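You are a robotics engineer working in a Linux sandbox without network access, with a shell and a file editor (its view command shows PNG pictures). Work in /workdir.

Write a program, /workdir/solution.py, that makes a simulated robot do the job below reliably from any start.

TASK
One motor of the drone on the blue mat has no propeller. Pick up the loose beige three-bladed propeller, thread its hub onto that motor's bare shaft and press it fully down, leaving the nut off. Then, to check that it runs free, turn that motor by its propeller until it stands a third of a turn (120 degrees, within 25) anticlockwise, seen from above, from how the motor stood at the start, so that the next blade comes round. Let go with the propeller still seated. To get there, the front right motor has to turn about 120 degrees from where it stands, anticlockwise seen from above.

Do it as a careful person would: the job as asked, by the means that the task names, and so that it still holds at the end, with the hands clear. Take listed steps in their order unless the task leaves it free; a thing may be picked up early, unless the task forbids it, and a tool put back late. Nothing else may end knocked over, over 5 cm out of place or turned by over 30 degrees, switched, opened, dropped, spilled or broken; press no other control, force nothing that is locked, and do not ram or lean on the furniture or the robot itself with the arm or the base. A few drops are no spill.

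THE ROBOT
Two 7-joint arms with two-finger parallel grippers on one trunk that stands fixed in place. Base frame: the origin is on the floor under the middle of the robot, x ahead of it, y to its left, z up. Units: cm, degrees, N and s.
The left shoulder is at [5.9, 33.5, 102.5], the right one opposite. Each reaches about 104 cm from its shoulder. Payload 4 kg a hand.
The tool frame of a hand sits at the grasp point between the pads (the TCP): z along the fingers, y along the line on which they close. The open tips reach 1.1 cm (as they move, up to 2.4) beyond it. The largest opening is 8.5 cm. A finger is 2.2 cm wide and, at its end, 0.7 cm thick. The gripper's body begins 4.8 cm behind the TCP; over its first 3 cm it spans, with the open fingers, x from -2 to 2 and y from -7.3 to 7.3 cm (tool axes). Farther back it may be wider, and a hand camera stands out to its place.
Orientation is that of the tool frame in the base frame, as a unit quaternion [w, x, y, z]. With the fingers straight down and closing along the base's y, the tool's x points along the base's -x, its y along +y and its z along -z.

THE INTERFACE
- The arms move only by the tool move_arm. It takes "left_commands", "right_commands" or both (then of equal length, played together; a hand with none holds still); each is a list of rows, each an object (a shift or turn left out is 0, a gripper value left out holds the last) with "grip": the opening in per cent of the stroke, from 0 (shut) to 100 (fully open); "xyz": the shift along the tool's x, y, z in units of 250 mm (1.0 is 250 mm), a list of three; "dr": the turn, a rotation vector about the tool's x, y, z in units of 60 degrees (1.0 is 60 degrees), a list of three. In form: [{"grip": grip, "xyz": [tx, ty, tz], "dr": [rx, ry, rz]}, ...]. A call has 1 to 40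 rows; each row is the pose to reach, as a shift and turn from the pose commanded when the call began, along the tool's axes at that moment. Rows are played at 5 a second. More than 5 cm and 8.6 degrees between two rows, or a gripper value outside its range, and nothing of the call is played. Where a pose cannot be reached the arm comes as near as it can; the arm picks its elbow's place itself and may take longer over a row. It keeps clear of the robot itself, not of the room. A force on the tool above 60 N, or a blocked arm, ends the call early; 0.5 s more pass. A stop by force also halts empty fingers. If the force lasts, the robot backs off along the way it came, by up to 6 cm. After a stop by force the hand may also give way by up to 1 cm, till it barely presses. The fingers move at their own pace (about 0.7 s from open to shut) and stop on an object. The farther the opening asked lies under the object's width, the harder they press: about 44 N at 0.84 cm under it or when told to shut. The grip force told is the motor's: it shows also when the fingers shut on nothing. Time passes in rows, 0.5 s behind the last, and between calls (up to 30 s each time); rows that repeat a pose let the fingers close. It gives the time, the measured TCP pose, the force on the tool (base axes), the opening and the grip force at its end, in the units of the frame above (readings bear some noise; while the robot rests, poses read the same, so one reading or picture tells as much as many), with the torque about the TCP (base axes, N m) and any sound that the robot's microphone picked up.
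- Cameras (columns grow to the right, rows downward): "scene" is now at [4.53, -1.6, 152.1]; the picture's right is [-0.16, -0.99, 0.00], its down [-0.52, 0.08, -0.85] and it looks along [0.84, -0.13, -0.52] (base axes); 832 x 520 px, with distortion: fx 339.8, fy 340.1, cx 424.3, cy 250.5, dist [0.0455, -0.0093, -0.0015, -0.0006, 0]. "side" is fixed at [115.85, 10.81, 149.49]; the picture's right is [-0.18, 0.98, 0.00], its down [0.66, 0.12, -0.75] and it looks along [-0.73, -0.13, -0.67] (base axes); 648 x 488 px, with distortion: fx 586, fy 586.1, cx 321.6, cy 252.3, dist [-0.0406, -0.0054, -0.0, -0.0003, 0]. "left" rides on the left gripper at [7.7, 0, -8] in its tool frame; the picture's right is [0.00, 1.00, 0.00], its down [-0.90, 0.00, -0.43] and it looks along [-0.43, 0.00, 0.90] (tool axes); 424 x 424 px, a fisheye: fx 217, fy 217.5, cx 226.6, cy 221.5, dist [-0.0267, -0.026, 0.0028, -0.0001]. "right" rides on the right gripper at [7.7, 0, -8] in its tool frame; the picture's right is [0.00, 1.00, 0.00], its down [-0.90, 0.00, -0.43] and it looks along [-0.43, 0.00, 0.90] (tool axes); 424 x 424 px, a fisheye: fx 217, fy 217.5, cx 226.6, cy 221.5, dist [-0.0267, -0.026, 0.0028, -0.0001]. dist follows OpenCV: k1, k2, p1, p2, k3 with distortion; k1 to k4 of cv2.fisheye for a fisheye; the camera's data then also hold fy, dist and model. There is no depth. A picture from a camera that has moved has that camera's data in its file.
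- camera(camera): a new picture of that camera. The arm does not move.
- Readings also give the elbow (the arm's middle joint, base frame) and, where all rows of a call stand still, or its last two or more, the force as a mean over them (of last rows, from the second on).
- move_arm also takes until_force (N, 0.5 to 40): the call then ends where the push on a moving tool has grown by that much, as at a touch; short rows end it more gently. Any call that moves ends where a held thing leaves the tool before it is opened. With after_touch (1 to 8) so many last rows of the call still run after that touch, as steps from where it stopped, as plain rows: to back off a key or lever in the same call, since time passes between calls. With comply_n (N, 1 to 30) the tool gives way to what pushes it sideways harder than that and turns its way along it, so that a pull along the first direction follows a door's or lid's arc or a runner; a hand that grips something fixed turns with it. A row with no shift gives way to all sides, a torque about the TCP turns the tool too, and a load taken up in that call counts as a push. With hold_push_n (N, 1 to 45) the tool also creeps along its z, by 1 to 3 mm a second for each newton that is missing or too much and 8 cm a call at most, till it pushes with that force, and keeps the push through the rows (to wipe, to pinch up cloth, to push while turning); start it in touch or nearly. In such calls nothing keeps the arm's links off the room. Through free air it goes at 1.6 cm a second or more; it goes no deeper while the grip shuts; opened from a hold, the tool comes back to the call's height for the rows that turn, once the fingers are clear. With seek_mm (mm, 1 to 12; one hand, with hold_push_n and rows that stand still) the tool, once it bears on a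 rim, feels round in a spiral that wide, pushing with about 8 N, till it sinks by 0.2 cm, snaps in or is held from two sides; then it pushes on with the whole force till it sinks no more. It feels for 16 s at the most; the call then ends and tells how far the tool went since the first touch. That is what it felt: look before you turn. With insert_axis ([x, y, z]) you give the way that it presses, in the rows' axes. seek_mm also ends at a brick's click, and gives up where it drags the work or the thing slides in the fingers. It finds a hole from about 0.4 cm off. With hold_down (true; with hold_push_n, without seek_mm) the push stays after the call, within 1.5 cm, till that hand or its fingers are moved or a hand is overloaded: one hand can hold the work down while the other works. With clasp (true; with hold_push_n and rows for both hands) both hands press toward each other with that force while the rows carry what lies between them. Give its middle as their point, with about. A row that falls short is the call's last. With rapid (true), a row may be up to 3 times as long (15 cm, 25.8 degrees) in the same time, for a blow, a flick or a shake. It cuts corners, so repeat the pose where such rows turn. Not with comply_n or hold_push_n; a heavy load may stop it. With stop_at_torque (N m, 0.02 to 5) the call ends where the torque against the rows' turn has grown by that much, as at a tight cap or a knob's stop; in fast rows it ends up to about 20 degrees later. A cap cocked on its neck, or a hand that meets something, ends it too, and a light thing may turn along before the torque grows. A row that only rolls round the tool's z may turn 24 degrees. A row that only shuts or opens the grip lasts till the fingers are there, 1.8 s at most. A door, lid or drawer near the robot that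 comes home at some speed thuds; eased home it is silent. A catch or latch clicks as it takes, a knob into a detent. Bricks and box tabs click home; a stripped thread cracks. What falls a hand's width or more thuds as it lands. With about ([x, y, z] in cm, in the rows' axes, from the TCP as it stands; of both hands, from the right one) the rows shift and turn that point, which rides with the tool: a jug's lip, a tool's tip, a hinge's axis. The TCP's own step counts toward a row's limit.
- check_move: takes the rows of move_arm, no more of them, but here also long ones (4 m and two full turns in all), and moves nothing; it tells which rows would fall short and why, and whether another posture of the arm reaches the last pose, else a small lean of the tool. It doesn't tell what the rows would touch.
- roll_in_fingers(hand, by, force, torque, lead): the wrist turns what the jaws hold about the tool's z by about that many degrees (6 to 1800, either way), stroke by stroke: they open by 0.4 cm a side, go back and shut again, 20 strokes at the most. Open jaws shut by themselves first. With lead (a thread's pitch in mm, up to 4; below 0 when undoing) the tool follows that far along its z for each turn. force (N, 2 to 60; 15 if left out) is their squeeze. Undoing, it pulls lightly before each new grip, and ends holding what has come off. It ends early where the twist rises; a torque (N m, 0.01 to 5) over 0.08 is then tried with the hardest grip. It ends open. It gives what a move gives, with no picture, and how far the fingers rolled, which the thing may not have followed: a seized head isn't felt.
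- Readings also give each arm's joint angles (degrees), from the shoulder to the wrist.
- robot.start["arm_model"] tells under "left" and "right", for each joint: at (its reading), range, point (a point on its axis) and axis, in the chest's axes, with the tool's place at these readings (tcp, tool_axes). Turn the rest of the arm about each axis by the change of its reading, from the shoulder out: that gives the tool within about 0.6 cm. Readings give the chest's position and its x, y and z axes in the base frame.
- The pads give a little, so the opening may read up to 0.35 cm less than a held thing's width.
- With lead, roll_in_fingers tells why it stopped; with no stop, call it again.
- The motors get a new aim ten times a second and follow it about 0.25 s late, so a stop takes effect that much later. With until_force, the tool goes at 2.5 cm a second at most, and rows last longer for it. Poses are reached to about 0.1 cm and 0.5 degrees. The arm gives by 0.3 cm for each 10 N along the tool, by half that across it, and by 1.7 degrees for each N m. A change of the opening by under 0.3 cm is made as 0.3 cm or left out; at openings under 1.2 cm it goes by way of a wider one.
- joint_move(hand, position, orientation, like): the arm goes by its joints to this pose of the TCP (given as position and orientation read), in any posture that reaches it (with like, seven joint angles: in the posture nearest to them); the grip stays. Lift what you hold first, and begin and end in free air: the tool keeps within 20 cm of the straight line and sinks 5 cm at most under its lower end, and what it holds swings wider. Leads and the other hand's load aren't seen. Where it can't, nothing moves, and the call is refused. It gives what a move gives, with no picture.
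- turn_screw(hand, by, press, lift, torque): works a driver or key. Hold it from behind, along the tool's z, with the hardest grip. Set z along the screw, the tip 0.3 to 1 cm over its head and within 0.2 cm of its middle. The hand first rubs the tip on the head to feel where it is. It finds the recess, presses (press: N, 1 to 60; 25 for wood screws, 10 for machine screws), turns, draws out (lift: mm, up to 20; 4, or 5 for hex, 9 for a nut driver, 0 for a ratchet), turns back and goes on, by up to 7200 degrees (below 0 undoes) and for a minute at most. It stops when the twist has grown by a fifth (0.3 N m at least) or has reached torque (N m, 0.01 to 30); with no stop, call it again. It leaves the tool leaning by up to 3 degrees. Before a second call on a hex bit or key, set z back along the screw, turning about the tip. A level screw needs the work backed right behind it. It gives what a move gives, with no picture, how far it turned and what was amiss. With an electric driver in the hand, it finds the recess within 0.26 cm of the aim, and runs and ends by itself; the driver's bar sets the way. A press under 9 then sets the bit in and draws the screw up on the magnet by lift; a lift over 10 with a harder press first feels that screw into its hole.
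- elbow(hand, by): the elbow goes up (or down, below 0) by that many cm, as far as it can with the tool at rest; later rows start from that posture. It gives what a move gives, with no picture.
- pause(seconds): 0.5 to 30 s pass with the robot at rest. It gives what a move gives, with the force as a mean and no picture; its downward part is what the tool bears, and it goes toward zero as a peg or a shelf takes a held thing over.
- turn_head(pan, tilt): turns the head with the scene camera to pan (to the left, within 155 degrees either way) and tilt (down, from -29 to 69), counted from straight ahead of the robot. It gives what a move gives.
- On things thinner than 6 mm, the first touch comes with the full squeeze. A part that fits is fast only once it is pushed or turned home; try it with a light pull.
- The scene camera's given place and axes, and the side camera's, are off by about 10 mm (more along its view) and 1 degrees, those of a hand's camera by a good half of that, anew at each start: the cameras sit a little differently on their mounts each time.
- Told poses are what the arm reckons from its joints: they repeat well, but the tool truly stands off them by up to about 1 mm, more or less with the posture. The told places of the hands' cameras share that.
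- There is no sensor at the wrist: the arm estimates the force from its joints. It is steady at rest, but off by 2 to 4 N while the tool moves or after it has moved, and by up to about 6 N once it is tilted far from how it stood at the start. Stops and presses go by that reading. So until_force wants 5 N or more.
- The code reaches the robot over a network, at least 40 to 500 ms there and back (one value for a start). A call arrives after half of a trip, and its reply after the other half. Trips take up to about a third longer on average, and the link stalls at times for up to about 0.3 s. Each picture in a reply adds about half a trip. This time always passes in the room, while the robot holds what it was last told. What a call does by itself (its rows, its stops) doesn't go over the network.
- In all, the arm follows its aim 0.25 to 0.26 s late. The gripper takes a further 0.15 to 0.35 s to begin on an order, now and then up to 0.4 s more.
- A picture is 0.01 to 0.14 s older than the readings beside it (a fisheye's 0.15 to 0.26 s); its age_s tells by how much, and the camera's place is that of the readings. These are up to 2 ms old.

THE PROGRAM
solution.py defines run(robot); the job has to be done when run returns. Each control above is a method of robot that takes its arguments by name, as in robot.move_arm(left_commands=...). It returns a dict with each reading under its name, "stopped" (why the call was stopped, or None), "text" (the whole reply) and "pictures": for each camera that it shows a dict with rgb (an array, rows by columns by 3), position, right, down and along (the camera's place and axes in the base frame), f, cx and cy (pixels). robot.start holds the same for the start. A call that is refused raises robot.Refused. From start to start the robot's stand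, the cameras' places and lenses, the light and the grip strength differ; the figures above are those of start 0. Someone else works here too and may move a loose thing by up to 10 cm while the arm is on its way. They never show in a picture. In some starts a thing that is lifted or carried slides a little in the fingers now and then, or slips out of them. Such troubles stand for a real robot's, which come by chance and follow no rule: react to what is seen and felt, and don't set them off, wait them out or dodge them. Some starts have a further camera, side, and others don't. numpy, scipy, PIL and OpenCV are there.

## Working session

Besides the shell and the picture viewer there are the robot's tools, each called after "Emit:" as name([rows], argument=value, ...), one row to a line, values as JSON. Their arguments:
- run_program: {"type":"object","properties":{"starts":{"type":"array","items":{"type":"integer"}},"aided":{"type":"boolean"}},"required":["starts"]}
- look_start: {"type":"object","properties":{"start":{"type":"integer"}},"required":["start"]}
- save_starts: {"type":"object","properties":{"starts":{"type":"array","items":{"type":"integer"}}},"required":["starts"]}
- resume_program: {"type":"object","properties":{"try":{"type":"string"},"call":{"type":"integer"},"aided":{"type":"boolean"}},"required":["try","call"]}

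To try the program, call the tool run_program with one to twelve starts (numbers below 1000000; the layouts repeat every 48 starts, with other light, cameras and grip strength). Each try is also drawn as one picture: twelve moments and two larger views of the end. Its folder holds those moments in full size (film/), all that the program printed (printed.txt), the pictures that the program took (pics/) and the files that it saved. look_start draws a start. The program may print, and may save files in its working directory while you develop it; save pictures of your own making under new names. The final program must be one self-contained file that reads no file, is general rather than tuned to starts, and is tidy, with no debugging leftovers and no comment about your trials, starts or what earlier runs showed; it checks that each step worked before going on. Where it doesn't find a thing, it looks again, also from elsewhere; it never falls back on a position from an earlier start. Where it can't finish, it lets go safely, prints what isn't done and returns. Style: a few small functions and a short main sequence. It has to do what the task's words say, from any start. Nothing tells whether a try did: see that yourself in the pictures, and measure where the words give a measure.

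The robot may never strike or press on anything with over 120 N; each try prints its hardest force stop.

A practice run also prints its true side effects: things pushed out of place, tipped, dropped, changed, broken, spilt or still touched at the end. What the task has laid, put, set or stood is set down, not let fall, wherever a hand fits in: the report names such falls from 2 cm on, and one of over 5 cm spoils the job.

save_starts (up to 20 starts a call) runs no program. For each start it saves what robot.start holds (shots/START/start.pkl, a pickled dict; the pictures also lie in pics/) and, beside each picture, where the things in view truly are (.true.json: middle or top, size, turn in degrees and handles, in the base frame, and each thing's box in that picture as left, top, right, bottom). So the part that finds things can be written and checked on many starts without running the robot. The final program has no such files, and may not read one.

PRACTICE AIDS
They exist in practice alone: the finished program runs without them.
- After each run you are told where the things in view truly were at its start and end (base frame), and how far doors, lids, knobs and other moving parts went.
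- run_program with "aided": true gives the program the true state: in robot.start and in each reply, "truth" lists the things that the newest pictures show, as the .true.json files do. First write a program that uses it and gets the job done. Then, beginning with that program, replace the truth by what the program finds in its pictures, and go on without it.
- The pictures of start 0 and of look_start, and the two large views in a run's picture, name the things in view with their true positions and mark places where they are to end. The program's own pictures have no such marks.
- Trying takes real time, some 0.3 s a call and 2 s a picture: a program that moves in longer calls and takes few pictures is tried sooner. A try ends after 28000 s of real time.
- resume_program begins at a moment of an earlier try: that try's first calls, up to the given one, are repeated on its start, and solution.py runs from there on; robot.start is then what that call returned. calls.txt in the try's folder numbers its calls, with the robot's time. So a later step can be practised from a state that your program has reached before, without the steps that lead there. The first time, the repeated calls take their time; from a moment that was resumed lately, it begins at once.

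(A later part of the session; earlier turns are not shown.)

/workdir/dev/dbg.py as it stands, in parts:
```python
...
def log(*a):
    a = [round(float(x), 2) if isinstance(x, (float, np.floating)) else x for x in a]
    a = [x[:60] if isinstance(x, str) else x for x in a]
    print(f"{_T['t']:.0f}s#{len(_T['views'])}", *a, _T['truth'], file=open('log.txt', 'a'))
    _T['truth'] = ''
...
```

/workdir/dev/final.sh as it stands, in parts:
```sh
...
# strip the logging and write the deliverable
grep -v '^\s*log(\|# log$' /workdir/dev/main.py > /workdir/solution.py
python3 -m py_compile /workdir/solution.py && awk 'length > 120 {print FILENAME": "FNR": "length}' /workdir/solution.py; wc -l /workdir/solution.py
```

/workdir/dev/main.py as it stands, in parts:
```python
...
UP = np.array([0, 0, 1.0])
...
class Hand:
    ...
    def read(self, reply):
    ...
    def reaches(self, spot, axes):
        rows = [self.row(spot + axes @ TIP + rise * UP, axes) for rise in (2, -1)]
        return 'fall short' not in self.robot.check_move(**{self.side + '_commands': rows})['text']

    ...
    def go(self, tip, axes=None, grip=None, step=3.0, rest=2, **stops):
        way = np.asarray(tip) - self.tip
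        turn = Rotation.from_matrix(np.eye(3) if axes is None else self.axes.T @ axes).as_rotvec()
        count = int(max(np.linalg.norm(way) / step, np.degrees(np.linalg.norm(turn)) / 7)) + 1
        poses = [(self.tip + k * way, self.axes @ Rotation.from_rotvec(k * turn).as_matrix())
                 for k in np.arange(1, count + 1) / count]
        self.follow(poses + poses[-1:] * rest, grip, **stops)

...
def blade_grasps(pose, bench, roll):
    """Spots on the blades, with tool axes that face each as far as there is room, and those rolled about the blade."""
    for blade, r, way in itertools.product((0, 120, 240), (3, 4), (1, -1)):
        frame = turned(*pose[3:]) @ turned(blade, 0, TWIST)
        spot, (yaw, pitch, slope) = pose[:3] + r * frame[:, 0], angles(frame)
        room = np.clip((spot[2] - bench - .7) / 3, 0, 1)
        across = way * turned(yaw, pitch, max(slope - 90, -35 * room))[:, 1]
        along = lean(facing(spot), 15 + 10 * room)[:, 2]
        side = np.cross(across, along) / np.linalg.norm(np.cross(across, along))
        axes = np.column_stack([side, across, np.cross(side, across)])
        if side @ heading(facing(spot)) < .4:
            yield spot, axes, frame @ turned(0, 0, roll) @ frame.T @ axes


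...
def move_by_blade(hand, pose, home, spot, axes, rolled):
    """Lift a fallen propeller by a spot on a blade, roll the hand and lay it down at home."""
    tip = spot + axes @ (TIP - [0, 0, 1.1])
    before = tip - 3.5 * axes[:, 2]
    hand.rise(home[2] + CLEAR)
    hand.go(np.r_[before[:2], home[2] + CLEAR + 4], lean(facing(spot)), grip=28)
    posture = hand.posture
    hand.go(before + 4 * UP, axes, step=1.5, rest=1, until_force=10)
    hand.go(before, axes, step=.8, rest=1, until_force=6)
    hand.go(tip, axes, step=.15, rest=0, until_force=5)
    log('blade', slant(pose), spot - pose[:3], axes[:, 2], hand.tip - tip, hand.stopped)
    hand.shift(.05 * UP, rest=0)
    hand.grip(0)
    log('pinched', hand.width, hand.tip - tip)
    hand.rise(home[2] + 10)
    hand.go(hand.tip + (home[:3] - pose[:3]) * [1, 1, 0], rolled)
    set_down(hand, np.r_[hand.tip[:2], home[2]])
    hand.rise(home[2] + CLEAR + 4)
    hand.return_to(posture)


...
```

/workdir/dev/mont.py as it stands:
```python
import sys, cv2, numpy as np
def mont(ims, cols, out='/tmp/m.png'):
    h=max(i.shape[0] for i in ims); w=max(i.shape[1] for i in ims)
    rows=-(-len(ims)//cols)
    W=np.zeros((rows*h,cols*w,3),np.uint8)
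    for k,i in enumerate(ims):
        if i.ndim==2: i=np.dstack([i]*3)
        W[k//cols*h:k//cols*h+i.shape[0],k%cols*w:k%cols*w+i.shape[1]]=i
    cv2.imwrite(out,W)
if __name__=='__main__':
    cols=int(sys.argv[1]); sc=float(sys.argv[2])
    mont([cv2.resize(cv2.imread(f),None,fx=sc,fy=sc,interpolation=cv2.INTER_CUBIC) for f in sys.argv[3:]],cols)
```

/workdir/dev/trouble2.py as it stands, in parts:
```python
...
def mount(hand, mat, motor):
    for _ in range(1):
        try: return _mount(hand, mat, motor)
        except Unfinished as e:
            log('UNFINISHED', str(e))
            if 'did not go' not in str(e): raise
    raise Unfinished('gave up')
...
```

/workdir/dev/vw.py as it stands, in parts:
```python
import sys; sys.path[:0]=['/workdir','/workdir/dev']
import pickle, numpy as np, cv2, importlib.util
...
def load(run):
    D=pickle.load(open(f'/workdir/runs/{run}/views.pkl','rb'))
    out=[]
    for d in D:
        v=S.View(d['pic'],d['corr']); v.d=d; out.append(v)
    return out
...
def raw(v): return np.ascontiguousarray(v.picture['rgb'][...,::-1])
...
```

Emit:
resume_program(try="031_start30", call=62)

```text
start 30: the program ran to its end; ended at 115 s after 13 calls; force stops 0; side effects: none; picture: runs/033_start30/film.png
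truly, at the start (base frame, cm): front right motor middle [80.3, -8.0, 83.1], turned to -0.0 degrees (shut 0.0, open 360.0); propeller middle [67.3, 4.5, 80.4], turned -90.0 degrees; printed camera mount middle [74.5, 12.0, 81.2], turned -90.0 degrees; circuit board middle [75.0, 19.0, 80.6], turned -90.0 degrees; circuit board middle [75.0, 24.0, 80.6], turned -82.0 degrees
truly, at the end (base frame, cm): front right motor middle [80.3, -8.0, 83.1], turned to -0.0 degrees (shut 0.0, open 360.0); propeller middle [75.5, -7.2, 82.2], turned -99.0 degrees; front battery strap middle [89.1, -17.3, 86.5], turned to -0.0 degrees (shut -12.0, open 35.0); rear battery strap middle [91.7, -16.7, 86.5], turned to 0.0 degrees (shut -12.0, open 35.0); racing drone middle [86.8, -17.2, 85.3], turned 116.0 degrees; propeller middle [94.7, -7.6, 84.2], turned -90.0 degrees; rear right motor middle [93.9, -8.4, 83.1], turned to -0.0 degrees (shut 0.0, open 360.0); propeller nut middle [79.8, -26.1, 84.8], turned -90.0 degrees; propeller middle [79.6, -27.5, 84.2], turned -90.0 degrees; solder reel middle [84.5, 12.0, 84.3], turned to -0.0 degrees (shut 0.0, open 360.0); front left motor middle [79.8, -26.1, 83.1], turned to -0.0 degrees (shut 0.0, open 360.0); silicone work mat middle [89.7, -17.5, 80.8], turned -90.0 degrees; printed camera mount middle [74.5, 12.0, 81.2], turned -90.0 degrees; solder dispenser middle [83.6, 12.0, 82.9], turned -90.0 degrees; propeller nut middle [93.4, -26.4, 84.9], turned -90.0 degrees; propeller middle [92.7, -25.6, 84.2], turned -90.0 degrees
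truly, parts that move: front right motor turns from 0 (shut) to 360 (open) degrees: -0 at the start, -0 to -0 on the way, -0 at the end; solder reel turns from 0 (shut) to 360 (open) degrees: -0 at the start, -0 to -0 on the way, -0 at the end; front battery strap turns from -12 (shut) to 35 (open) degrees: -0 at the start, -0 to -0 on the way, -0 at the end; front left motor turns from 0 (shut) to 360 (open) degrees: -0 at the start, -0 to -0 on the way, -0 at the end; rear battery strap turns from -12 (shut) to 35 (open) degrees: 0 at the start, 0 to 0 on the way, 0 at the end; rear right motor turns from 0 (shut) to 360 (open) degrees: -0 at the start, -0 to -0 on the way, -0 at the end
[77.11 -7.09 83.14] [[-0.92  0.29  0.25]
 [ 0.15  0.88 -0.46]
 [-0.35 -0.39 -0.85]] False
[77.57 -6.26 97.22] [ 14.4  43.5 -17.7  63.3  27.8  42.4 -27. ] [ 1.9 -0.5 -0.3]  []
[77.49 -6.29 93.95] [ 22.6  70.7 -26.6   1.9  30.6  94.8  54.9] [ 0.  -0.5 -0.6]  ['right hand out of reach, approached as far as the arm can: row 11 (row 11: joint 4 at its end (1 is at the shoulder); short by 0.3 cm and 7.0 degrees)']
[77.31 -6.4  93.58] [ 22.   69.4 -26.4   6.1  30.8  92.9  56.6] [0.1 0.4 0. ]  ['right hand out of reach, approached as far as the arm can: row 1 (row 1: joint 4 at its end (1 is at the shoulder); short by 0.3 cm and 4.0 degrees)']
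[77.1  -6.57 92.82] [ 23.5  71.4 -16.2   1.9  22.3  95.6  63. ] [0.  0.  0.1]  ['right hand out of reach, approached as far as the arm can: row 6 (row 6: joint 4 at its end (1 is at the shoulder); short by 0.3 cm and 2.0 degrees)']
[77.1  -6.56 92.84] [ 23.5  71.4 -16.3   1.9  22.3  95.6  63. ] [0.1 0.2 0.1]  []
[77.11 -6.57 92.84] [ 23.5  71.4 -16.3   1.9  22.3  95.6  63. ] [0.  0.1 0.2]  []
[76.67 -6.2  92.74] [ 24.3  71.8 -15.9   1.1  22.7  96.7  65.8] [1.1 0.2 0.4]  ['right hand out of reach, approached as far as the arm can: row 1 (row 1: joint 4 at its end (1 is at the shoulder); short by 0.6 cm and 3.0 degrees)']
[76.67 -6.19 92.75] [ 24.4  71.8 -15.8   1.1  22.7  96.7  65.8] [1.  0.3 0.3]  []
[76.8  -6.29 92.72] [ 24.2  71.8 -15.8   1.1  22.6  96.5  65.9] [1.  0.1 0.4]  []
[76.79 -6.37 93.39] [ 24.2  71.3 -15.8   1.1  22.6  96.7  66. ] [ 1.7 -0.3 -0.2]  ['right hand out of reach, approached as far as the arm can: row 2 (row 2: joint 4 at its end (1 is at the shoulder); short by 0.7 cm and 0.0 degrees)']
[76.62 -6.43 94.63] [ 23.9  69.9 -16.    2.1  22.3  96.7  65.9] [ 0.3 -0.7 -0.4]  ['right hand out of reach, approached as far as the arm can: row 2 (row 2: joint 4 at its end (1 is at the shoulder); short by 1.4 cm and 0.0 degrees)']
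[77.59 -6.31 97.19] [ 14.3  43.3 -17.7  63.8  28.   41.8 -27.3] [ 1.4 -1.   0. ]  []
```

```bash
cd /workdir; python3 - <<'EOF'
import glob,re,numpy as np
for f in sorted(glob.glob('runs/0[123]*/log.txt')):
    t=open(f).read()
    m=re.search(r' motor 0\.[4-9]\d* \[([^\]]*)\]',t); cs=re.findall(r' close [^\[]*\[([^\]]*)\]',t)
    if m and cs:
        m=np.array(m.group(1).split(),float); 
        print(f[5:-8], [np.round(np.array(c.split(),float)[:2]-m[:2]).astype(int).tolist() for c in cs[:3]], 'slip' if 'left the tool' in t else '', end=' ; ')
EOF
sed -n 1,60p dev/trouble.py
```

```text
016_start10 [[-14, 13]]  ; 016_start11 [[-14, 13]]  ; 016_start6 [[-14, 13]]  ; 016_start7 [[-14, 13]]  ; 016_start8 [[-14, 13]]  ; 016_start9 [[-14, 13]]  ; 020_start12 [[-14, 13]]  ; 020_start13 [[-14, 13]]  ; 020_start14 [[-14, 13]]  ; 020_start15 [[-14, 13]]  ; 020_start16 [[-14, 13]]  ; 020_start17 [[-14, 13]]  ; 020_start18 [[-14, 13]]  ; 020_start19 [[-14, 13]]  ; 021_start101 [[-14, 13], [3, -1], [3, -1]]  ; 021_start202 [[-14, 13], [-3, 4]]  ; 021_start303 [[-14, 13], [-10, 9]]  ; 021_start404 [[-14, 13], [-3, 3], [-3, -5]] slip ; 021_start505 [[-14, 13], [-6, 4]]  ; 021_start606 [[-14, 13], [-10, 9]]  ; 022_start1031 [[-14, 13]]  ; 022_start20 [[-14, 31]]  ; 022_start21 [[-14, 13]]  ; 022_start22 [[-14, 13]]  ; 022_start23 [[-14, 13]] slip ; 022_start24 [[-14, 13]]  ; 022_start250008 [[-14, 13]]  ; 022_start40123 [[-14, 13]]  ; 022_start5077 [[-14, 13]]  ; 022_start777777 [[-14, 13]]  ; 027_start20 [[-14, 13], [-4, -2], [-14, 12]]  ; 027_start25 [[-14, 13], [-9, 14], [-9, 13]] slip ; 027_start26 [[-14, 13], [-15, 7], [-16, 10]]  ; 027_start27 [[-14, 13], [-5, -1], [-13, 6]]  ; 028_start23 [[-14, 13], [-14, 13], [-9, 6]] slip ; 028_start25 [[-14, 13], [-15, 13], [-2, -1]] slip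 ; 028_start26 [[-14, 13], [-17, 15], [-18, 15]] slip ; 028_start28 [[-14, 13], [-19, 12], [-20, 13]] slip ; 030_start26 [[-14, 13], [-18, 13], [-17, 14]] slip ; 030_start28 [[-14, 13], [-18, 13], [-18, 11]]  ; 030_start29 [[-14, 13], [-14, 12], [-1, 4]] slip ; 031_start30 [[-14, 13], [-14, 13]] slip ; 031_start31 [[-14, 13]]  ; 031_start32 [[-14, 13]]  ; 031_start33 [[-14, 13]]  ; 031_start34 [[-14, 13]]  ; 031_start35 [[-14, 13]]  ; 031_start36 [[-14, 13], [-15, 13]] slip ; 031_start37 [[-14, 13]]  ; 031_start38 [[-14, 13]]  ; 031_start39 [[-14, 13]]  ; 
# ---- injected troubles (development only)
import os as _os
_seed = int(round(sum(1000 * abs(x) for x in [0])))
_pick, _thread, _find, _measure, _follow = pick, thread, find_propeller, measure_motor, Hand.follow
_S = {'picks': 0}
def pick(hand, pose):
    ok = _pick(hand, pose); _S['picks'] += 1
    rng = np.random.default_rng(int(abs(hand.correction[0]) * 1e7))
    if ok and _S['picks'] == 1 and MODE == 'move':
        a = rng.uniform(0, 360); to = pose[:3] + rng.uniform(6, 10) * heading(a); yaw = facing(to) + rng.uniform(-60, 60)
        hand.rise(84.5); hand.go(np.r_[to[:2], 84.5], lean(yaw)); hand.go(to + 1.2 * UP, until_force=6); hand.go(to - .8 * UP, step=.1, rest=0, until_force=5); hand.shift(.1 * UP)
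        log('MOVED', to, yaw - 22, hand.tip[2]); release(hand)
        _S['home'] = to
        return False
    if ok and _S['picks'] == 1 and MODE == 'drop':
        f = rng.choice([.3, .6, .8, .9, 1.0]); m = np.array(_T['m0']) + [0, 0, 4] + rng.uniform(-2.5, 2.5, 3) * [1, 1, 0]
        hand.rise(87); hand.go(hand.tip + f * (m - hand.tip), lean(facing(m)), rest=0); hand.grip(22); hand.grip(0); hand.look(); log('DROPPED', f, hand.tip - m, hand.tip)
    return ok
```

```bash
cd /workdir; python3 - <<'EOF'
s=open('dev/main.py').read()
def rep(a,b):
    global s
    assert s.count(a)==1,(s.count(a),a)
    s=s.replace(a,b)
rep("15 + 10 * room","15 + 25 * room")
rep("for rise in (2, -1)]","for rise in (7, -1)]")
rep("""    hand.go(before + 4 * UP, axes, step=1.5, rest=1, until_force=10)
    hand.go(before, axes, step=.8, rest=1, until_force=6)
""","""    hand.go(before + 4 * UP, step=1.5, rest=0, until_force=10)
    hand.go(before + 3 * UP, axes, rest=0, until_force=10)
    hand.go(before, axes, step=.8, rest=1, until_force=6)
""")
open('dev/main.py','w').write(s)
t=open('dev/trouble2.py').read()
t=t.replace("for _ in range(1):","for _ in range(2):")
open('dev/trouble2.py','w').write(t)
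EOF
(cat dev/main.py dev/dbg.py; echo "DROPS=3; FLIP=False"; cat dev/trouble2.py) > solution.py
cat > dev/lg2.sh <<'EOF'
#!/bin/bash
# recovery log
for d in "$@"; do echo "== $d"; grep "DROPPED\|FLIPPED\|fallen\| blade\|pinched\|gripped\|STOP\|UNFIN\|to go\|SHORT\|set down" runs/$d/log.txt | tr -s ' ' | sed 's/\[ /[/g; s/ M\[[^]]*\]/ M/; s/touch F\[[^]]*\]/touch/; s/ight hand): //; s/; the commanded.*//' | cut -c1-150; done
EOF
chmod +x dev/lg2.sh
```

```text
(no output)
```

Emit:
run_program(starts=[31,32,33,34], aided=true)

```text
start 31: the program ran to its end; ended at 1564 s after 790 calls; force stops 0; side effects: none; picture: runs/034_start31/film.png
truly, at the start (base frame, cm): front right motor middle [80.3, -3.0, 83.1], turned to -0.0 degrees (shut 0.0, open 360.0); propeller middle [67.3, 9.5, 80.4], turned -90.0 degrees; printed camera mount middle [74.5, 17.0, 81.2], turned -90.0 degrees; circuit board middle [75.0, 24.0, 80.6], turned -90.0 degrees; circuit board middle [75.0, 29.0, 80.6], turned -82.0 degrees
truly, at the end (base frame, cm): front right motor middle [77.8, -5.9, 83.1], turned to -81.2 degrees (shut 0.0, open 360.0); front battery strap middle [88.1, -13.6, 86.5], turned to -0.1 degrees (shut -12.0, open 35.0); rear battery strap middle [90.5, -12.5, 86.5], turned to 0.0 degrees (shut -12.0, open 35.0); propeller middle [74.4, -4.7, 81.3], turned 147.0 degrees; propeller middle [92.0, -3.1, 84.2], turned -80.0 degrees; rear right motor middle [91.3, -3.9, 83.1], turned to 0.0 degrees (shut 0.0, open 360.0); racing drone middle [85.8, -13.9, 85.3], turned 126.0 degrees; propeller nut middle [80.4, -23.8, 84.8], turned -80.0 degrees; propeller middle [80.4, -25.2, 84.2], turned -80.0 degrees; solder reel middle [84.5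, 17.0, 84.3], turned to -0.0 degrees (shut 0.0, open 360.0); silicone work mat middle [89.7, -12.5, 80.8], turned -90.0 degrees; front left motor middle [80.4, -23.8, 83.1], turned to 0.0 degrees (shut 0.0, open 360.0); propeller middle [93.0, -21.1, 84.2], turned -80.0 degrees; solder dispenser middle [83.6, 17.0, 82.9], turned -90.0 degrees; printed camera mount middle [74.5, 17.0, 81.2], turned -90.0 degrees; rear left motor middle [93.8, -21.8, 83.1], turned to -0.0 degrees (shut 0.0, open 360.0)
truly, parts that move: front right motor turns from 0 (shut) to 360 (open) degrees: -0 at the start, -81.2 to 2.2 on the way, -81.2 at the end; front left motor turns from 0 (shut) to 360 (open) degrees: -0 at the start, -0 to -0 on the way, 0 at the end; front battery strap turns from -12 (shut) to 35 (open) degrees: -0 at the start, -0.1 to -0 on the way, -0.1 at the end; solder reel turns from 0 (shut) to 360 (open) degrees: -0 at the start, -0 to -0 on the way, -0 at the end; rear battery strap turns from -12 (shut) to 35 (open) degrees: 0 at the start, 0 to 0 on the way, 0 at the end; rear right motor turns from 0 (shut) to 360 (open) degrees: -0 at the start, -0 to -0 on the way, 0 at the end; rear left motor turns from 0 (shut) to 360 (open) degrees: -0 at the start, -0 to -0 on the way, -0 at the end; inner screw box lid turns from 0 (shut) to 150 (open) degrees: -0 at the start, -0 to -0 on the way, -0 at the end
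Not done: threading the propeller, pressing it down, turning the motor (gave up).

start 32: the program ran to its end; ended at 1331 s after 774 calls; force stops 0; side effects: none; picture: runs/034_start32/film.png
truly, at the start (base frame, cm): front right motor middle [75.3, -3.0, 83.1], turned to -0.0 degrees (shut 0.0, open 360.0); propeller middle [62.3, 9.5, 80.4], turned -90.0 degrees; propeller nut middle [74.8, -21.1, 84.8], turned -90.0 degrees; propeller middle [74.6, -22.5, 84.2], turned -90.0 degrees; printed camera mount middle [69.5, 17.0, 81.2], turned -90.0 degrees; front left motor middle [74.8, -21.1, 83.1], turned to -0.0 degrees (shut 0.0, open 360.0)
truly, at the end (base frame, cm): front right motor middle [74.9, -2.4, 83.1], turned to -17.9 degrees (shut 0.0, open 360.0); front battery strap middle [83.6, -11.8, 86.5], turned to -0.1 degrees (shut -12.0, open 35.0); propeller middle [73.1, -6.0, 81.2], turned -128.0 degrees; rear battery strap middle [86.2, -11.3, 86.5], turned to 0.0 degrees (shut -12.0, open 35.0); propeller nut middle [74.2, -20.5, 84.8], turned -91.0 degrees; propeller middle [74.0, -21.9, 84.2], turned -91.0 degrees; racing drone middle [81.4, -11.7, 85.3], turned 116.0 degrees; front left motor middle [74.2, -20.5, 83.1], turned to -0.0 degrees (shut 0.0, open 360.0); propeller middle [89.4, -2.2, 84.2], turned -91.0 degrees; rear right motor middle [88.5, -3.0, 83.1], turned to 0.0 degrees (shut 0.0, open 360.0); silicone work mat middle [84.5, -12.4, 80.8], turned -91.0 degrees; propeller middle [87.1, -20.2, 84.2], turned -91.0 degrees; rear left motor middle [87.8, -21.0, 83.1], turned to 0.0 degrees (shut 0.0, open 360.0); solder reel middle [79.5, 17.0, 84.3], turned to -0.0 degrees (shut 0.0, open 360.0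); printed camera mount middle [69.5, 17.0, 81.2], turned -90.0 degrees; solder dispenser middle [78.6, 17.0, 82.9], turned -90.0 degrees
truly, parts that move: front right motor turns from 0 (shut) to 360 (open) degrees: -0 at the start, -20.2 to 2.8 on the way, -17.9 at the end; front left motor turns from 0 (shut) to 360 (open) degrees: -0 at the start, -0 to -0 on the way, -0 at the end; front battery strap turns from -12 (shut) to 35 (open) degrees: -0 at the start, -0.1 to -0 on the way, -0.1 at the end; rear battery strap turns from -12 (shut) to 35 (open) degrees: 0 at the start, 0 to 0 on the way, 0 at the end; solder reel turns from 0 (shut) to 360 (open) degrees: -0 at the start, -0 to -0 on the way, -0 at the end; rear right motor turns from 0 (shut) to 360 (open) degrees: -0 at the start, -0 to -0 on the way, 0 at the end; rear left motor turns from 0 (shut) to 360 (open) degrees: -0 at the start, -0 to -0 on the way, 0 at the end; inner screw box lid turns from 0 (shut) to 150 (open) degrees: -0 at the start, -0 to -0 on the way, -0 at the end
Not done: threading the propeller, pressing it down, turning the motor (gave up).

start 33: the program ran to its end; ended at 683 s after 482 calls; force stops 0; side effects: none; picture: runs/034_start33/film.png
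truly, at the start (base frame, cm): front right motor middle [75.3, -13.0, 83.1], turned to -0.0 degrees (shut 0.0, open 360.0); propeller middle [62.3, -0.5, 80.4], turned -90.0 degrees; brass insert middle [69.5, 7.0, 82.2], slid to 0.0 (shut 0.0, open 0.5); circuit board middle [70.0, 14.0, 80.6], turned -90.0 degrees; circuit board middle [70.0, 19.0, 80.6], turned -82.0 degrees; printed camera mount middle [69.5, 7.0, 81.2], turned -90.0 degrees; battery pack middle [71.0, 35.0, 82.4], turned -90.0 degrees
truly, at the end (base frame, cm): front right motor middle [73.8, -12.8, 83.1], turned to -5.3 degrees (shut 0.0, open 360.0); propeller middle [63.1, -1.7, 80.4], turned -117.0 degrees; brass insert middle [69.5, 7.0, 82.2], slid to 0.0 (shut 0.0, open 0.5); printed camera mount middle [69.5, 7.0, 81.2], turned -90.0 degrees; solder reel middle [79.5, 7.0, 84.3], turned to -0.0 degrees (shut 0.0, open 360.0); circuit board middle [70.0, 14.0, 80.6], turned -90.0 degrees; solder dispenser middle [78.6, 7.0, 82.9], turned -90.0 degrees; circuit board middle [70.0, 19.0, 80.6], turned -82.0 degrees; front battery strap middle [82.9, -21.8, 86.5], turned to -0.0 degrees (shut -12.0, open 35.0); propeller nut middle [87.4, -12.7, 84.8], turned -88.0 degrees; propeller middle [88.2, -11.9, 84.2], turned -88.0 degrees; racing drone middle [80.7, -21.8, 85.3], turned 119.0 degrees; rear battery strap middle [85.5, -21.1, 86.5], turned to -0.0 degrees (shut -12.0, open 35.0); rear right motor middle [87.4, -12.7, 83.1], turned to -0.0 degrees (shut 0.0, open 360.0); propeller nut middle [73.9, -30.9, 84.8], turned -88.0 degrees; propeller middle [73.8, -32.3, 84.2], turned -88.0 degrees
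truly, parts that move: front right motor turns from 0 (shut) to 360 (open) degrees: -0 at the start, -8.7 to 0.5 on the way, -5.3 at the end; brass insert slides from 0 (shut) to 5 (open) mm: 0 at the start, 0 to 0 on the way, 0 at the end; front left motor turns from 0 (shut) to 360 (open) degrees: -0 at the start, -0 to -0 on the way, 0 at the end; front battery strap turns from -12 (shut) to 35 (open) degrees: -0 at the start, -0.3 to -0 on the way, -0 at the end; rear battery strap turns from -12 (shut) to 35 (open) degrees: 0 at the start, 0 to 0.2 on the way, -0 at the end; solder reel turns from 0 (shut) to 360 (open) degrees: -0 at the start, -0 to -0 on the way, -0 at the end; rear right motor turns from 0 (shut) to 360 (open) degrees: -0 at the start, -0 to -0 on the way, -0 at the end; rear left motor turns from 0 (shut) to 360 (open) degrees: -0 at the start, -0 to -0 on the way, -0 at the end
Not done: threading the propeller, pressing it down, turning the motor (gave up).

start 34: the program ran to its end; ended at 1025 s after 695 calls; force stops 0; side effects: printed mount was pushed out of place; prop fl was pushed out of place; prop rr was pushed out of place; mat was pushed out of place; drone was pushed out of place; nut fr was pushed out of place; picture: runs/034_start34/film.png
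truly, at the start (base frame, cm): front right motor middle [75.3, -8.0, 83.1], turned to -0.0 degrees (shut 0.0, open 360.0); propeller middle [62.3, 4.5, 80.4], turned -90.0 degrees
truly, at the end (base frame, cm): front right motor middle [74.0, 18.2, 84.5], turned to -10.0 degrees (shut 0.0, open 360.0); propeller middle [67.5, -2.3, 85.1], turned -143.0 degrees; rear battery strap middle [74.0, 3.8, 87.6], turned to 0.0 degrees (shut -12.0, open 35.0); rear left motor middle [67.3, -3.4, 83.9], turned to -0.0 degrees (shut 0.0, open 360.0); front battery strap middle [71.9, 5.5, 87.6], turned to -0.1 degrees (shut -12.0, open 35.0); propeller middle [59.6, 6.2, 85.1], turned -74.0 degrees; racing drone middle [70.6, 7.3, 86.4], turned 64.0 degrees; front left motor middle [59.4, 7.6, 84.1], turned to 69.0 degrees (shut 0.0, open 360.0); propeller middle [79.6, 1.7, 84.0], turned -144.0 degrees; silicone work mat middle [72.4, -10.0, 81.5], turned -107.0 degrees; propeller middle [82.9, 6.5, 85.5], turned -163.0 degrees; rear right motor middle [82.0, 7.2, 84.3], turned to -20.7 degrees (shut 0.0, open 360.0); printed camera mount middle [75.5, 12.9, 81.2], turned -95.0 degrees; solder reel middle [80.6, 13.8, 84.3], turned to -24.8 degrees (shut 0.0, open 360.0); inner screw box lid middle [88.2, -3.3, 82.3], turned to -0.0 degrees (shut 0.0, open 150.0); solder dispenser middle [79.7, 13.9, 82.9], turned -95.0 degrees
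truly, parts that move: front right motor turns from 0 (shut) to 360 (open) degrees: -0 at the start, -12.5 to -0 on the way, -10 at the end; front left motor turns from 0 (shut) to 360 (open) degrees: -0 at the start, -11 to 69 on the way, 69 at the end; front battery strap turns from -12 (shut) to 35 (open) degrees: -0 at the start, -12 to 0.2 on the way, -0.1 at the end; rear battery strap turns from -12 (shut) to 35 (open) degrees: 0 at the start, -0.1 to 0.6 on the way, 0 at the end; solder reel turns from 0 (shut) to 360 (open) degrees: -0 at the start, -24.8 to 1.1 on the way, -24.8 at the end; rear right motor turns from 0 (shut) to 360 (open) degrees: -0 at the start, -20.7 to 7.8 on the way, -20.7 at the end; rear left motor turns from 0 (shut) to 360 (open) degrees: -0 at the start, -0 to -0 on the way, -0 at the end; inner screw box lid turns from 0 (shut) to 150 (open) degrees: -0 at the start, -0 to -0 on the way, -0 at the end
Not done: threading the propeller, pressing it down, turning the motor (gave up).
```

```bash
cd /workdir; dev/lg2.sh 034_start34 | head -60
```

```text
== 034_start34
68s#15 gripped 1.24 [-0.04 0.03 -0.15] 
78s#16 DROPPED 1 [-1.94 2.22 3.5 ] | T [75.0, -4.7, 81.1] y-96.0 t0 M -0.2
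78s#16 set down 0.0 [73.37 -5.72 90.52] 
97s#22 fallen 49.93 [-1.64 3.76 -2.94] [-4.27 3.12 1.09] 3.31 
127s#25 blade 0.85 [2.99 -0.17 0.04] [0.25 -0.01 -0.97] [-0.72 0.1 3.47] touch 
130s#25 pinched 0.0 [-0.8 0.1 3.49] 
134s#25 set down 0.0 [64.49 4.65 90.38] 
161s#31 fallen 49.94 [-1.8 3.59 -2.69] [-2.94 3.4 4.12] 5.34 
192s#34 blade 0.29 [3.99 -0.23 0.02] [0.25 -0.01 -0.97] [-0.64 0.09 2.37] touch 
194s#34 pinched 0.0 [-0.69 0.03 2.5 ] 
199s#34 set down 0.0 [65.61 4.59 90.31] 
226s#40 fallen 49.93 [-1.53 3.86 -3.21] [-2.62 6.24 1.62] 6.45 
255s#43 blade 1.1 [-1.65 -2.51 -0.06] [0.11 0.16 -0.98] [-0.32 -0.56 3.35] touch 
258s#43 pinched 0.0 [-0.33 -0.55 3.36] 
262s#43 set down 0.0 [59.65 2.91 90.38] 
288s#49 fallen 49.86 [-1.55 3.83 -3.2 ] [-4.21 1.96 -0.94] 2.17 
316s#52 blade 0.81 [3. -0.17 0.03] [0.25 -0.01 -0.97] [-0.91 0.09 3.44] touch 
319s#52 pinched 0.0 [-0.89 0.1 3.44] 
323s#52 set down 0.0 [64.38 4.66 90.38] 
350s#58 fallen 49.78 [-1.71 3.69 -2.85] [-3.36 4.43 2.22] 4.95 
380s#61 blade 0.48 [3.99 -0.23 0.03] [0.25 -0.01 -0.97] [-0.74 0.09 2.61] touch 
382s#61 pinched 0.0 [-0.81 0.06 2.74] 
386s#61 set down 0.0 [65.53 4.61 90.46] 
413s#67 fallen 49.92 [-1.69 3.76 -2.97] [-2.17 7.52 2. ] 7.78 
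442s#70 blade 0.38 [-1.65 -2.51 -0.02] [0.11 0.16 -0.98] [-0.4 -0.5 3.24] touch 
445s#70 pinched 0.0 [-0.4 -0.5 3.24] 
450s#70 set down 0.0 [59.56 2.8 90.33] 
476s#76 fallen 49.87 [-1.61 3.82 -3.13] [-3.21 3.68 -1.38] 3.93 
505s#79 blade 0.35 [2.99 -0.17 0.01] [0.25 -0.01 -0.97] [-0.88 0.03 3.51] touch 
508s#79 pinched 0.0 [-0.87 0.03 3.51] 
512s#79 set down 0.0 [64.3 4.57 90.36] 
540s#85 fallen 49.81 [-1.57 3.82 -3.23] [-4.55 -0.17 -5.4 ] 5.4 
572s#88 blade 0.54 [3.99 -0.23 0.03] [0.25 -0.01 -0.97] [-0.37 0.07 1.56] touch 
575s#88 pinched 0.52 [-0.28 0.02 1.99] 
576s#88 STOP ght hand): the held thing left the tool
578s#88 set down 0.0 [65.86 4.57 84.78] 
607s#94 fallen 49.0 [-1.03 3.17 -2.61] [-11.97 8.08 5.62] 9.83 
637s#97 blade 13.94 [-1.21 3.69 0.94] [0.17 0.06 -0.98] [0.01 -0.05 0.24] None 
640s#97 pinched 1.16 [0.12 0. 0.22] 
651s#97 set down 0.16 [59.8 9.46 86.48] 
663s#97 UNFINISHED the propeller did not go onto the shaft 
687s#102 gripped 1.2 [-0.12 0.07 -0.35] 
697s#103 DROPPED 2 [-0.87 1.8 3.5 ] | T [74.4, -7.2, 84.9] y-108.0 t46 M -10.0
697s#103 set down 0.0 [74.29 -6.17 90.55] 
802s#129 blade 24.24 [-0.22 -2.73 1.23] [0. 0.05 -1. ] [0.06 -0.12 2.29] touch 
804s#129 pinched 1.28 [0.14 -0.1 2.36] 
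820s#129 set down 1.28 [59.37 5.45 82.23] 
860s#140 fallen 41.99 [-8.02 4.48 1.24] [25.13 1.81 1.45] 2.32 
884s#149 fallen 40.99 [-8.08 4.6 1.26] [24.69 2.77 -0.89] 2.91 
909s#158 fallen 41.77 [-8.1 4.53 1.05] [24.04 -1.38 8.53] 8.64 
934s#167 fallen 41.28 [-8.13 4.46 1.31] [24.17 -0.79 5.57] 5.62 
960s#176 fallen 41.62 [-8.03 4.52 1.37] [25.1 5.01 1.57] 5.25 
985s#185 fallen 41.43 [-8. 4.42 1.37] [24.37 0.8 2.37] 2.5 
1012s#194 fallen 41.11 [-8.05 4.56 1.22] [25.01 2.81 1.97] 3.44 
1023s#197 UNFINISHED the propeller did not go onto the shaft 
```

```bash
cd /workdir; dev/lg2.sh 034_start33 | head -50; dev/lg2.sh 034_start31 | head -28; dev/lg2.sh 034_start32 | head -28
```

```text
== 034_start33
74s#15 gripped 1.24 [-0.06 -0.08 -0.21] 
84s#16 DROPPED 1 [-0.16 -0.43 2.8 ] | T [73.5, -15.3, 81.7] y-101.0 t12 M -0.0
84s#16 set down 0.0 [74.93 -13.5 90.61] 
116s#26 fallen 50.0 [-3.09 -1.99 -2.08] [-6.77 -17.72 -1.99] 17.82 
151s#29 blade 12.55 [-1.81 -2.37 -0.32] [0.11 0.15 -0.98] [-0.14 -0.1 1.01] touch 
154s#29 pinched 0.76 [-0.13 -0.18 1.24] 
158s#29 set down 0.0 [61.89 -4.68 90.31] 
198s#34 gripped 1.24 [-0.1 -0.03 -0.23] 
208s#35 DROPPED 2 [-1.59 -1.26 3.5 ] | T [75.2, -15.3, 82.9] y-108.0 t36 M -0.0
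208s#35 set down 0.0 [73.5 -14.3 90.56] 
229s#41 fallen 46.32 [-1.36 -1.84 -0.12] [-8.39 8.88 35.68] 36.62 
252s#41 blade 35.41 [-0.92 2.3 1.69] [0.47 0.11 -0.88] [-0.35 -0.13 0.78] touch 
255s#41 pinched 0.48 [-0.22 -0.1 1.24] 
267s#41 set down 0.2 [62.49 0.39 86.2 ] 
289s#43 SHORT [60.98 2.13 87.42] [59.62 -1.18 93.34] [175.5 -58.3 94.9 97.2 94.2 79. -88.1] 
291s#44 SHORT [60.75 -3.87 87.42] [60.09 -2.23 91.39] [175.1 -64. 91.5 98.8 99.8 84.5 -92.1] | T [63.1, -1.7, 80.4] y-117.0 t2 M -5.3
292s#45 SHORT [60.86 -0.87 85.42] [60.18 -2.17 91.33] [175.4 -64.7 90.9 98.5 100.4 85.6 -92.3] | T [63.1, -1.7, 80.4] y-117.0 t2 M -5.3
301s#46 gripped 0.0 [-1.29 -1.74 9.9 ] 
301s#46 set down 0.0 [60.59 -2.65 90.4 ] 
314s#48 SHORT [60.98 2.11 87.37] [59.54 -0.97 93.36] [175.2 -61.3 91.2 97.5 96.6 82.4 -87.9] 
316s#49 SHORT [60.75 -3.88 87.37] [59.9 -1.77 92.2 ] [175.1 -63.1 91.1 98.2 98.5 83.9 -90.2] | T [63.1, -1.7, 80.4] y-117.0 t2 M -5.3
317s#50 SHORT [60.86 -0.89 85.37] [59.89 -1.75 92.08] [175.4 -63.1 91.3 98.1 98.5 84.1 -90.7] | T [63.1, -1.7, 80.4] y-117.0 t2 M -5.3
327s#51 gripped 0.0 [-1.47 -1.25 10.62] 
327s#51 set down 0.0 [60.4 -2.13 91.09] 
339s#53 SHORT [60.98 2.14 87.4 ] [59.77 -1.09 93.33] [175.3 -61. 91.7 97.3 96.5 82.2 -88.2] 
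341s#54 SHORT [60.74 -3.85 87.4 ] [60.24 -2.21 91.36] [175.3 -63.5 92.2 98.2 99.1 83.9 -92.4] | T [63.1, -1.7, 80.4] y-117.0 t2 M -5.3
342s#55 SHORT [60.86 -0.86 85.4 ] [60.24 -2.18 91.27] [175.3 -63.6 92.3 98.2 99.2 83.9 -92.5] | T [63.1, -1.7, 80.4] y-117.0 t2 M -5.3
351s#56 gripped 0.0 [-1.26 -1.52 10. ] 
351s#56 set down 0.0 [60.61 -2.39 90.5 ] 
364s#58 SHORT [60.99 2.15 87.34] [59.54 -0.95 93.49] [175.1 -61.6 90.4 97.3 96.7 83. -87.1] 
366s#59 SHORT [60.76 -3.84 87.34] [59.81 -1.53 92.55] [175.3 -62.7 90.9 97.8 98. 83.9 -89.4] | T [63.1, -1.7, 80.4] y-117.0 t2 M -5.3
367s#60 SHORT [60.87 -0.85 85.34] [59.84 -1.63 92.34] [175.4 -62.8 91.1 97.8 98.1 84. -90. ] | T [63.1, -1.7, 80.4] y-117.0 t2 M -5.3
376s#61 gripped 0.0 [-1.52 -1.09 10.87] 
376s#61 set down 0.0 [60.36 -1.99 91.4 ] 
389s#63 SHORT [60.98 2.13 87.32] [59.47 -0.95 93.33] [175.2 -60.5 92. 97.9 96.3 81.4 -87.8] 
390s#64 SHORT [60.75 -3.87 87.32] [59.78 -1.56 92.4 ] [175.2 -62.8 91.1 98.2 98.3 83.8 -89.6] | T [63.1, -1.7, 80.4] y-117.0 t2 M -5.3
391s#65 SHORT [60.87 -0.87 85.32] [59.82 -1.68 92.27] [175.1 -62.8 91.2 98.3 98.4 83.7 -89.7] | T [63.1, -1.7, 80.4] y-117.0 t2 M -5.3
401s#66 gripped 0.0 [-1.52 -1.13 10.88] 
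401s#66 set down 0.0 [60.36 -2.03 91.37] 
413s#68 SHORT [60.97 2.13 87.36] [59.58 -0.96 93.48] [175.1 -59.5 93.1 97.4 95.1 80.1 -87.6] 
414s#69 SHORT [60.75 -3.86 87.36] [59.77 -1.59 92.48] [175.3 -59.4 95.1 98. 95.4 79.5 -90.1] | T [63.1, -1.7, 80.4] y-117.0 t2 M -5.3
416s#70 SHORT [60.86 -0.87 85.36] [59.8 -1.6 92.4] [175.3 -61.3 92.8 98. 97. 81.9 -89.9] | T [63.1, -1.7, 80.4] y-117.0 t2 M -5.3
425s#71 gripped 0.0 [-1.53 -1.09 10.98] 
425s#71 set down 0.0 [60.35 -2.01 91.46] 
430s#71 UNFINISHED the propeller did not go onto the shaft 
437s#73 SHORT [60.97 2.14 87.41] [59.46 -0.97 93.41] [175.2 -59.8 92.8 97.5 95.2 80.5 -87.3] 
439s#74 SHORT [60.74 -3.86 87.41] [59.78 -1.54 92.44] [175.3 -62.7 91.1 97.9 98. 83.7 -89.4] | T [63.1, -1.7, 80.4] y-117.0 t2 M -5.3
440s#75 SHORT [60.86 -0.86 85.41] [59.78 -1.64 92.32] [175.2 -62.7 91.2 98.1 98.1 83.7 -89.5] | T [63.1, -1.7, 80.4] y-117.0 t2 M -5.3
449s#76 gripped 0.0 [-1.56 -1.1 10.95] 
== 034_start31
84s#15 gripped 1.2 [-0.12 -0.04 -0.18] 
96s#16 DROPPED 1 [-0.04 -0.25 2.8 ] | T [78.7, -4.8, 83.0] y-87.0 t31 M 0.0
96s#16 set down 0.0 [80.11 -3.11 90.62] 
136s#26 fallen 49.86 [-2.64 -1.47 -1.72] [7.54 -34.95 -4.21] 35.17 
159s#26 blade 30.5 [2.58 0.22 1.52] [0.6 -0.48 -0.64] [-2.42 1.25 5.23] None 
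162s#26 pinched 0.0 [-2.43 1.27 5.24] 
166s#26 set down 0.0 [78.62 -3.09 90.33] 
196s#32 fallen 49.84 [-2.59 -1.51 -1.69] [7.06 -32.97 -4.72] 33.27 
225s#32 blade 30.37 [-1.41 -3.6 -1.03] [0.02 0.16 -0.99] [0.03 -0.16 1.05] touch 
228s#32 pinched 0.72 [0.03 -0.22 1.2 ] 
246s#32 set down 0.15 [64.67 7.21 81.61] 
292s#37 gripped 1.23 [-0.1 -0.01 -0.12] 
304s#38 DROPPED 2 [-0.99 -0.37 3.5 ] | T [79.5, -4.8, 83.4] y-98.0 t36 M -1.0
304s#38 set down 0.0 [79.14 -3.16 90.53] 
342s#48 fallen 49.82 [-1.89 -1.42 -0.99] [-6.9 -35.84 3.21] 35.96 
370s#48 blade 36.17 [-1.93 -3.29 -1.21] [0.05 0.21 -0.98] [-0.05 -0.21 1.19] touch 
374s#48 pinched 0.32 [0.04 -0.32 1.48] 
392s#48 set down 0.21 [64.4 7.47 81.61] 
438s#53 gripped 1.23 [-0.08 0. -0.1 ] 
450s#54 DROPPED 3 [-1.02 1.03 3.5 ] | T [78.9, -1.9, 83.7] y-95.0 t40 M 0.6
450s#54 set down 0.0 [79.13 -1.87 90.6 ] 
489s#64 fallen 49.43 [-2.39 1.58 -1.02] [-1.86 -41.27 -1.12] 41.28 
509s#64 blade 39.94 [2.3 -0.1 1.93] [0.47 -0.6 -0.65] [-2. 1.87 5.7 ] None 
512s#64 pinched 0.0 [-1.99 1.87 5.79] 
514s#64 set down 0.0 [78.87 -0.3 90.4 ] 
544s#70 fallen 49.39 [-2.41 1.55 -1.25] [-0.02 -41.45 -5.02] 41.7 
563s#70 blade 40.08 [3.06 -0.14 2.58] [0.47 -0.59 -0.65] [-1.95 1.9 5.81] None 
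== 034_start32
74s#15 gripped 1.2 [0. -0.06 -0.16] 
85s#16 DROPPED 1 [-3.13 -1.75 3.5 ] | T [73.1, -5.2, 81.7] y-102.0 t11 M 0.0
85s#16 set down 0.0 [72.14 -4.75 90.54] 
107s#22 fallen 49.64 [-3.24 -1.9 -2.04] [-7.81 -5.56 -1.64] 5.79 
143s#25 blade 10.99 [-1.89 -2.31 -0.3 ] [0.12 0.19 -0.97] [-0.11 -0.17 1.07] touch 
146s#25 pinched 0.72 [-0.19 -0.25 1.24] 
150s#25 set down 0.0 [59.72 8.32 90.23] 
191s#30 gripped 1.25 [-0.1 0.02 -0.13] 
201s#31 DROPPED 2 [-2.53 -0.22 3.5 ] | T [73.1, -5.1, 81.6] y-110.0 t11 M -0.0
201s#31 set down 0.0 [72.75 -3.27 90.55] 
223s#37 fallen 48.27 [-3.41 -1.31 -2.27] [-17.38 -18.73 7.2 ] 20.02 
258s#40 blade 10.6 [-2.19 -2.04 -0.21] [0.16 0.2 -0.97] [-0.26 -0.25 1.17] touch 
261s#40 pinched 0.6 [-0.2 -0.27 1.38] 
263s#40 STOP ght hand): the held thing left the tool
266s#40 set down 0.0 [59.52 8.31 90.19] 
296s#46 fallen 47.3 [-2.67 -3.25 -1.6 ] [-29.85 -1.28 6.45] 6.57 
328s#49 blade 9.12 [0.04 2.98 0.31] [0.18 0.12 -0.98] [-0.4 -0.31 2.7 ] touch 
330s#49 pinched 0.0 [-0.5 -0.3 2.71] 
335s#49 set down 0.0 [60.82 13.7 90.41] 
363s#55 fallen 47.1 [-2.72 -3.24 -1.6 ] [-30.16 -0.5 6.28] 6.3 
399s#58 blade 9.43 [-3.46 -1.9 -0.64] [0.22 0.12 -0.97] [-0.27 -0.06 1.27] touch 
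402s#58 pinched 0.0 [-0.26 -0.09 1.35] 
403s#58 STOP ght hand): the held thing left the tool
405s#58 set down 0.0 [58.43 8.33 84.78] 
437s#64 fallen 46.54 [-2.96 -2.63 -2.2 ] [-27.48 12.76 8.45] 15.27 
473s#67 blade 13.84 [-2.6 -1.46 -0.34] [0.22 0.14 -0.97] [-0.28 -0.17 1.25] touch 
476s#67 pinched 0.0 [-0.27 -0.22 1.38] 
```

```bash
cd /workdir; python3 - <<'EOF'
import sys; sys.path[:0]=['/workdir/dev']
from vw import *
V=load('034_start33')
for k in (35,38,41,42,43): print(k, np.array(V[k-1].d['q']), V[k-1].d['tip'])
W=load('034_start34')
mont([cv2.putText(raw(v),str(k),(5,20),0,.7,(0,255,0),2) for v,k in ((W[24],25),(W[105],106),(W[107],108),(W[127],128),(W[128],129),(load('034_start32')[45],46))],3)
EOF
awk '$2>229 && $2<292' runs/034_start33/calls.txt | grep -v "check_move" | tr '\n' ';'; echo; grep -a "^[78][0-9][0-9]s" runs/034_start34/log.txt | grep -v peak | tr -s ' ' | cut -c1-140 | sed -n 1,32p
```

```text
35 [161.7 -55.3 112.4  87.   84.2  52.7 -62.3] [ 73.5  -14.3   90.56]
38 [144.6 -43.6 104.7 108.6  82.2  47.6 -68.8] [ 63.27 -20.82  93.42]
41 [164.5 -43.9 109.3 103.7  83.3  55.  -81. ] [61.41 -9.02 93.35]
42 [155.3 -42.3 101.1 114.1  84.4  48.8 -74.1] [56.11 -9.05 93.38]
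43 [170.4 -44.7 105.8 106.2  84.7  54.4 -78.2] [56.14 -0.96 93.38]
142 229.1 s move_arm;143 229.4 s camera;152 237.9 s move_arm;153 241.2 s move_arm;154 245.0 s move_arm;155 247.1 s move_arm;156 252.0 s move_arm;157 253.1 s move_arm;158 255.0 s move_arm;159 256.6 s move_arm;160 258.6 s move_arm;161 259.5 s move_arm;162 260.4 s move_arm;163 264.1 s move_arm;164 265.6 s move_arm;165 266.7 s move_arm;166 269.2 s move_arm;167 270.1 s move_arm;168 272.5 s move_arm;169 274.4 s move_arm;170 281.0 s joint_move;171 283.3 s move_arm;172 283.6 s camera;173 285.6 s move_arm;174 285.8 s camera;175 288.1 s move_arm;176 289.1 s move_arm;177 289.3 s camera;178 290.6 s move_arm;179 290.8 s camera;180 291.9 s move_arm;
706s#105 prop [ 73.43 -24.1 80.55 65. ] 16.44 [ 72.63 -23.04 81.85 71.19 -9.15 -11.67] 
706s#105 prop [ 77.83 -2.9 80.55 100. ] 26.08 [ 75.42 -3.09 83.88 94.24 7.1 -42.76] 
706s#105 prop [57.63 11.7 80.55 15. ] 7.56 [58.1 11.12 82.74 11.67 9.1 1.93] 
726s#111 prop [56.63 22.7 80.55 20. ] 1.91 [ 57.34 22.79 80.09 17.78 -16.75 16.73] 
726s#111 prop [59.43 12.3 80.55 0. ] 10.04 [ 57.92 12.42 83.15 -2.73 19.19 -10.6 ] 
726s#111 prop [50.83 27.1 80.55 85. ] 1.94 [ 51.29 27.56 80.09 87.19 -12.36 7.33] 
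746s#117 prop [ 59.23 -19.3 80.55 25. ] 41.99 [ 57.59 -18.29 84.72 23.06 -1.9 1.08] 
746s#117 prop [ 58.83 -27.3 80.55 85. ] 14.48 [ 58.08 -26.52 81.8 86.1 -10.37 -3.26] 
746s#117 prop [57.63 11.7 80.55 20. ] 7.19 [57.47 10.4 81.58 16.97 -5.16 -9.28] 
764s#123 prop [ 75.43 -5.3 80.55 100. ] 22.36 [ 74.92 -3.93 82.5 89.18 36.44 -39.25] 
764s#123 prop [83.23 26.3 80.55 35. ] 13.35 [83.99 27.08 79.48 30.18 -7.7 -8.36] 
764s#123 prop [75.23 -9.7 80.55 5. ] 19.79 [ 73.82 -6.72 85.03 -1.76 -2.68 -67.18] 
783s#129 prop [ 72.63 -20.5 80.55 65. ] 41.51 [ 70.99 -20.7 84.7 66.84 -3.15 -1.84] 
783s#129 prop [ 56.83 -19.1 80.55 25. ] 25.51 [ 56.83 -18.83 79.51 23.73 10.34 -22.04] 
802s#129 blade 24.24 [-0.22 -2.73 1.23] [ 0. 0.05 -1. ] [ 0.06 -0.12 2.29] touch F[-0.1 -0.8 -0.2] 
804s#129 pinched 1.28 [ 0.14 -0.1 2.36] 
820s#129 set down 1.28 [59.37 5.45 82.23] 
836s#131 prop [59.63 8.3 80.55 30. ] 27.91 [59.88 8.99 79.04 29.12 4.73 -4.89] 
844s#134 close 5.14 1.22 8.12 [59.98 9.88 74.33 23.41 1.05 -4.98] | T [59.6, 6.2, 85.1] y-74.0 t2 M[74.0, 18.2] -10.0
851s#136 prop [60.03 7.9 80.55 50. ] 63.99 [59.31 7.64 85.07 48.63 -1.89 5.78] 
851s#136 prop [68.83 -3.7 80.55 25. ] 41.49 [67.14 -3.31 85.18 22.06 -1.83 -1.72] 
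851s#136 prop [ 62.43 1.9 80.55 110. ] 23.77 [ 61.79 1.19 84.1 111.61 -15.69 -0.62] 
860s#140 fallen 41.99 [-8.02 4.48 1.24] [25.13 1.81 1.45] 2.32 
869s#143 close 12.85 1.15 12.88 [67.48 -3.11 84.54 22.49 -4.5 22.16] | T [67.5, -2.3, 85.1] y-143.0 t2 M[74.0, 18.2] -10.0
874s#145 prop [59.63 8.7 80.55 50. ] 64.05 [59.28 7.73 84.94 48.39 -1.72 4.53] 
874s#145 prop [68.83 -3.7 80.55 25. ] 40.12 [67.18 -3.25 85. 22.19 -2.82 -2.43] 
874s#145 prop [ 62.23 2.3 80.55 110. ] 23.2 [ 61.79 1.82 83.08 116.85 -33.63 3.67] 
884s#149 fallen 40.99 [-8.08 4.6 1.26] [24.69 2.77 -0.89] 2.91 
894s#152 close 15.12 0.83 19.45 [67.46 -3.09 84.93 19.73 1.54 -5.66] | T [67.5, -2.3, 85.1] y-143.0 t2 M[74.0, 18.2] -10.0
```

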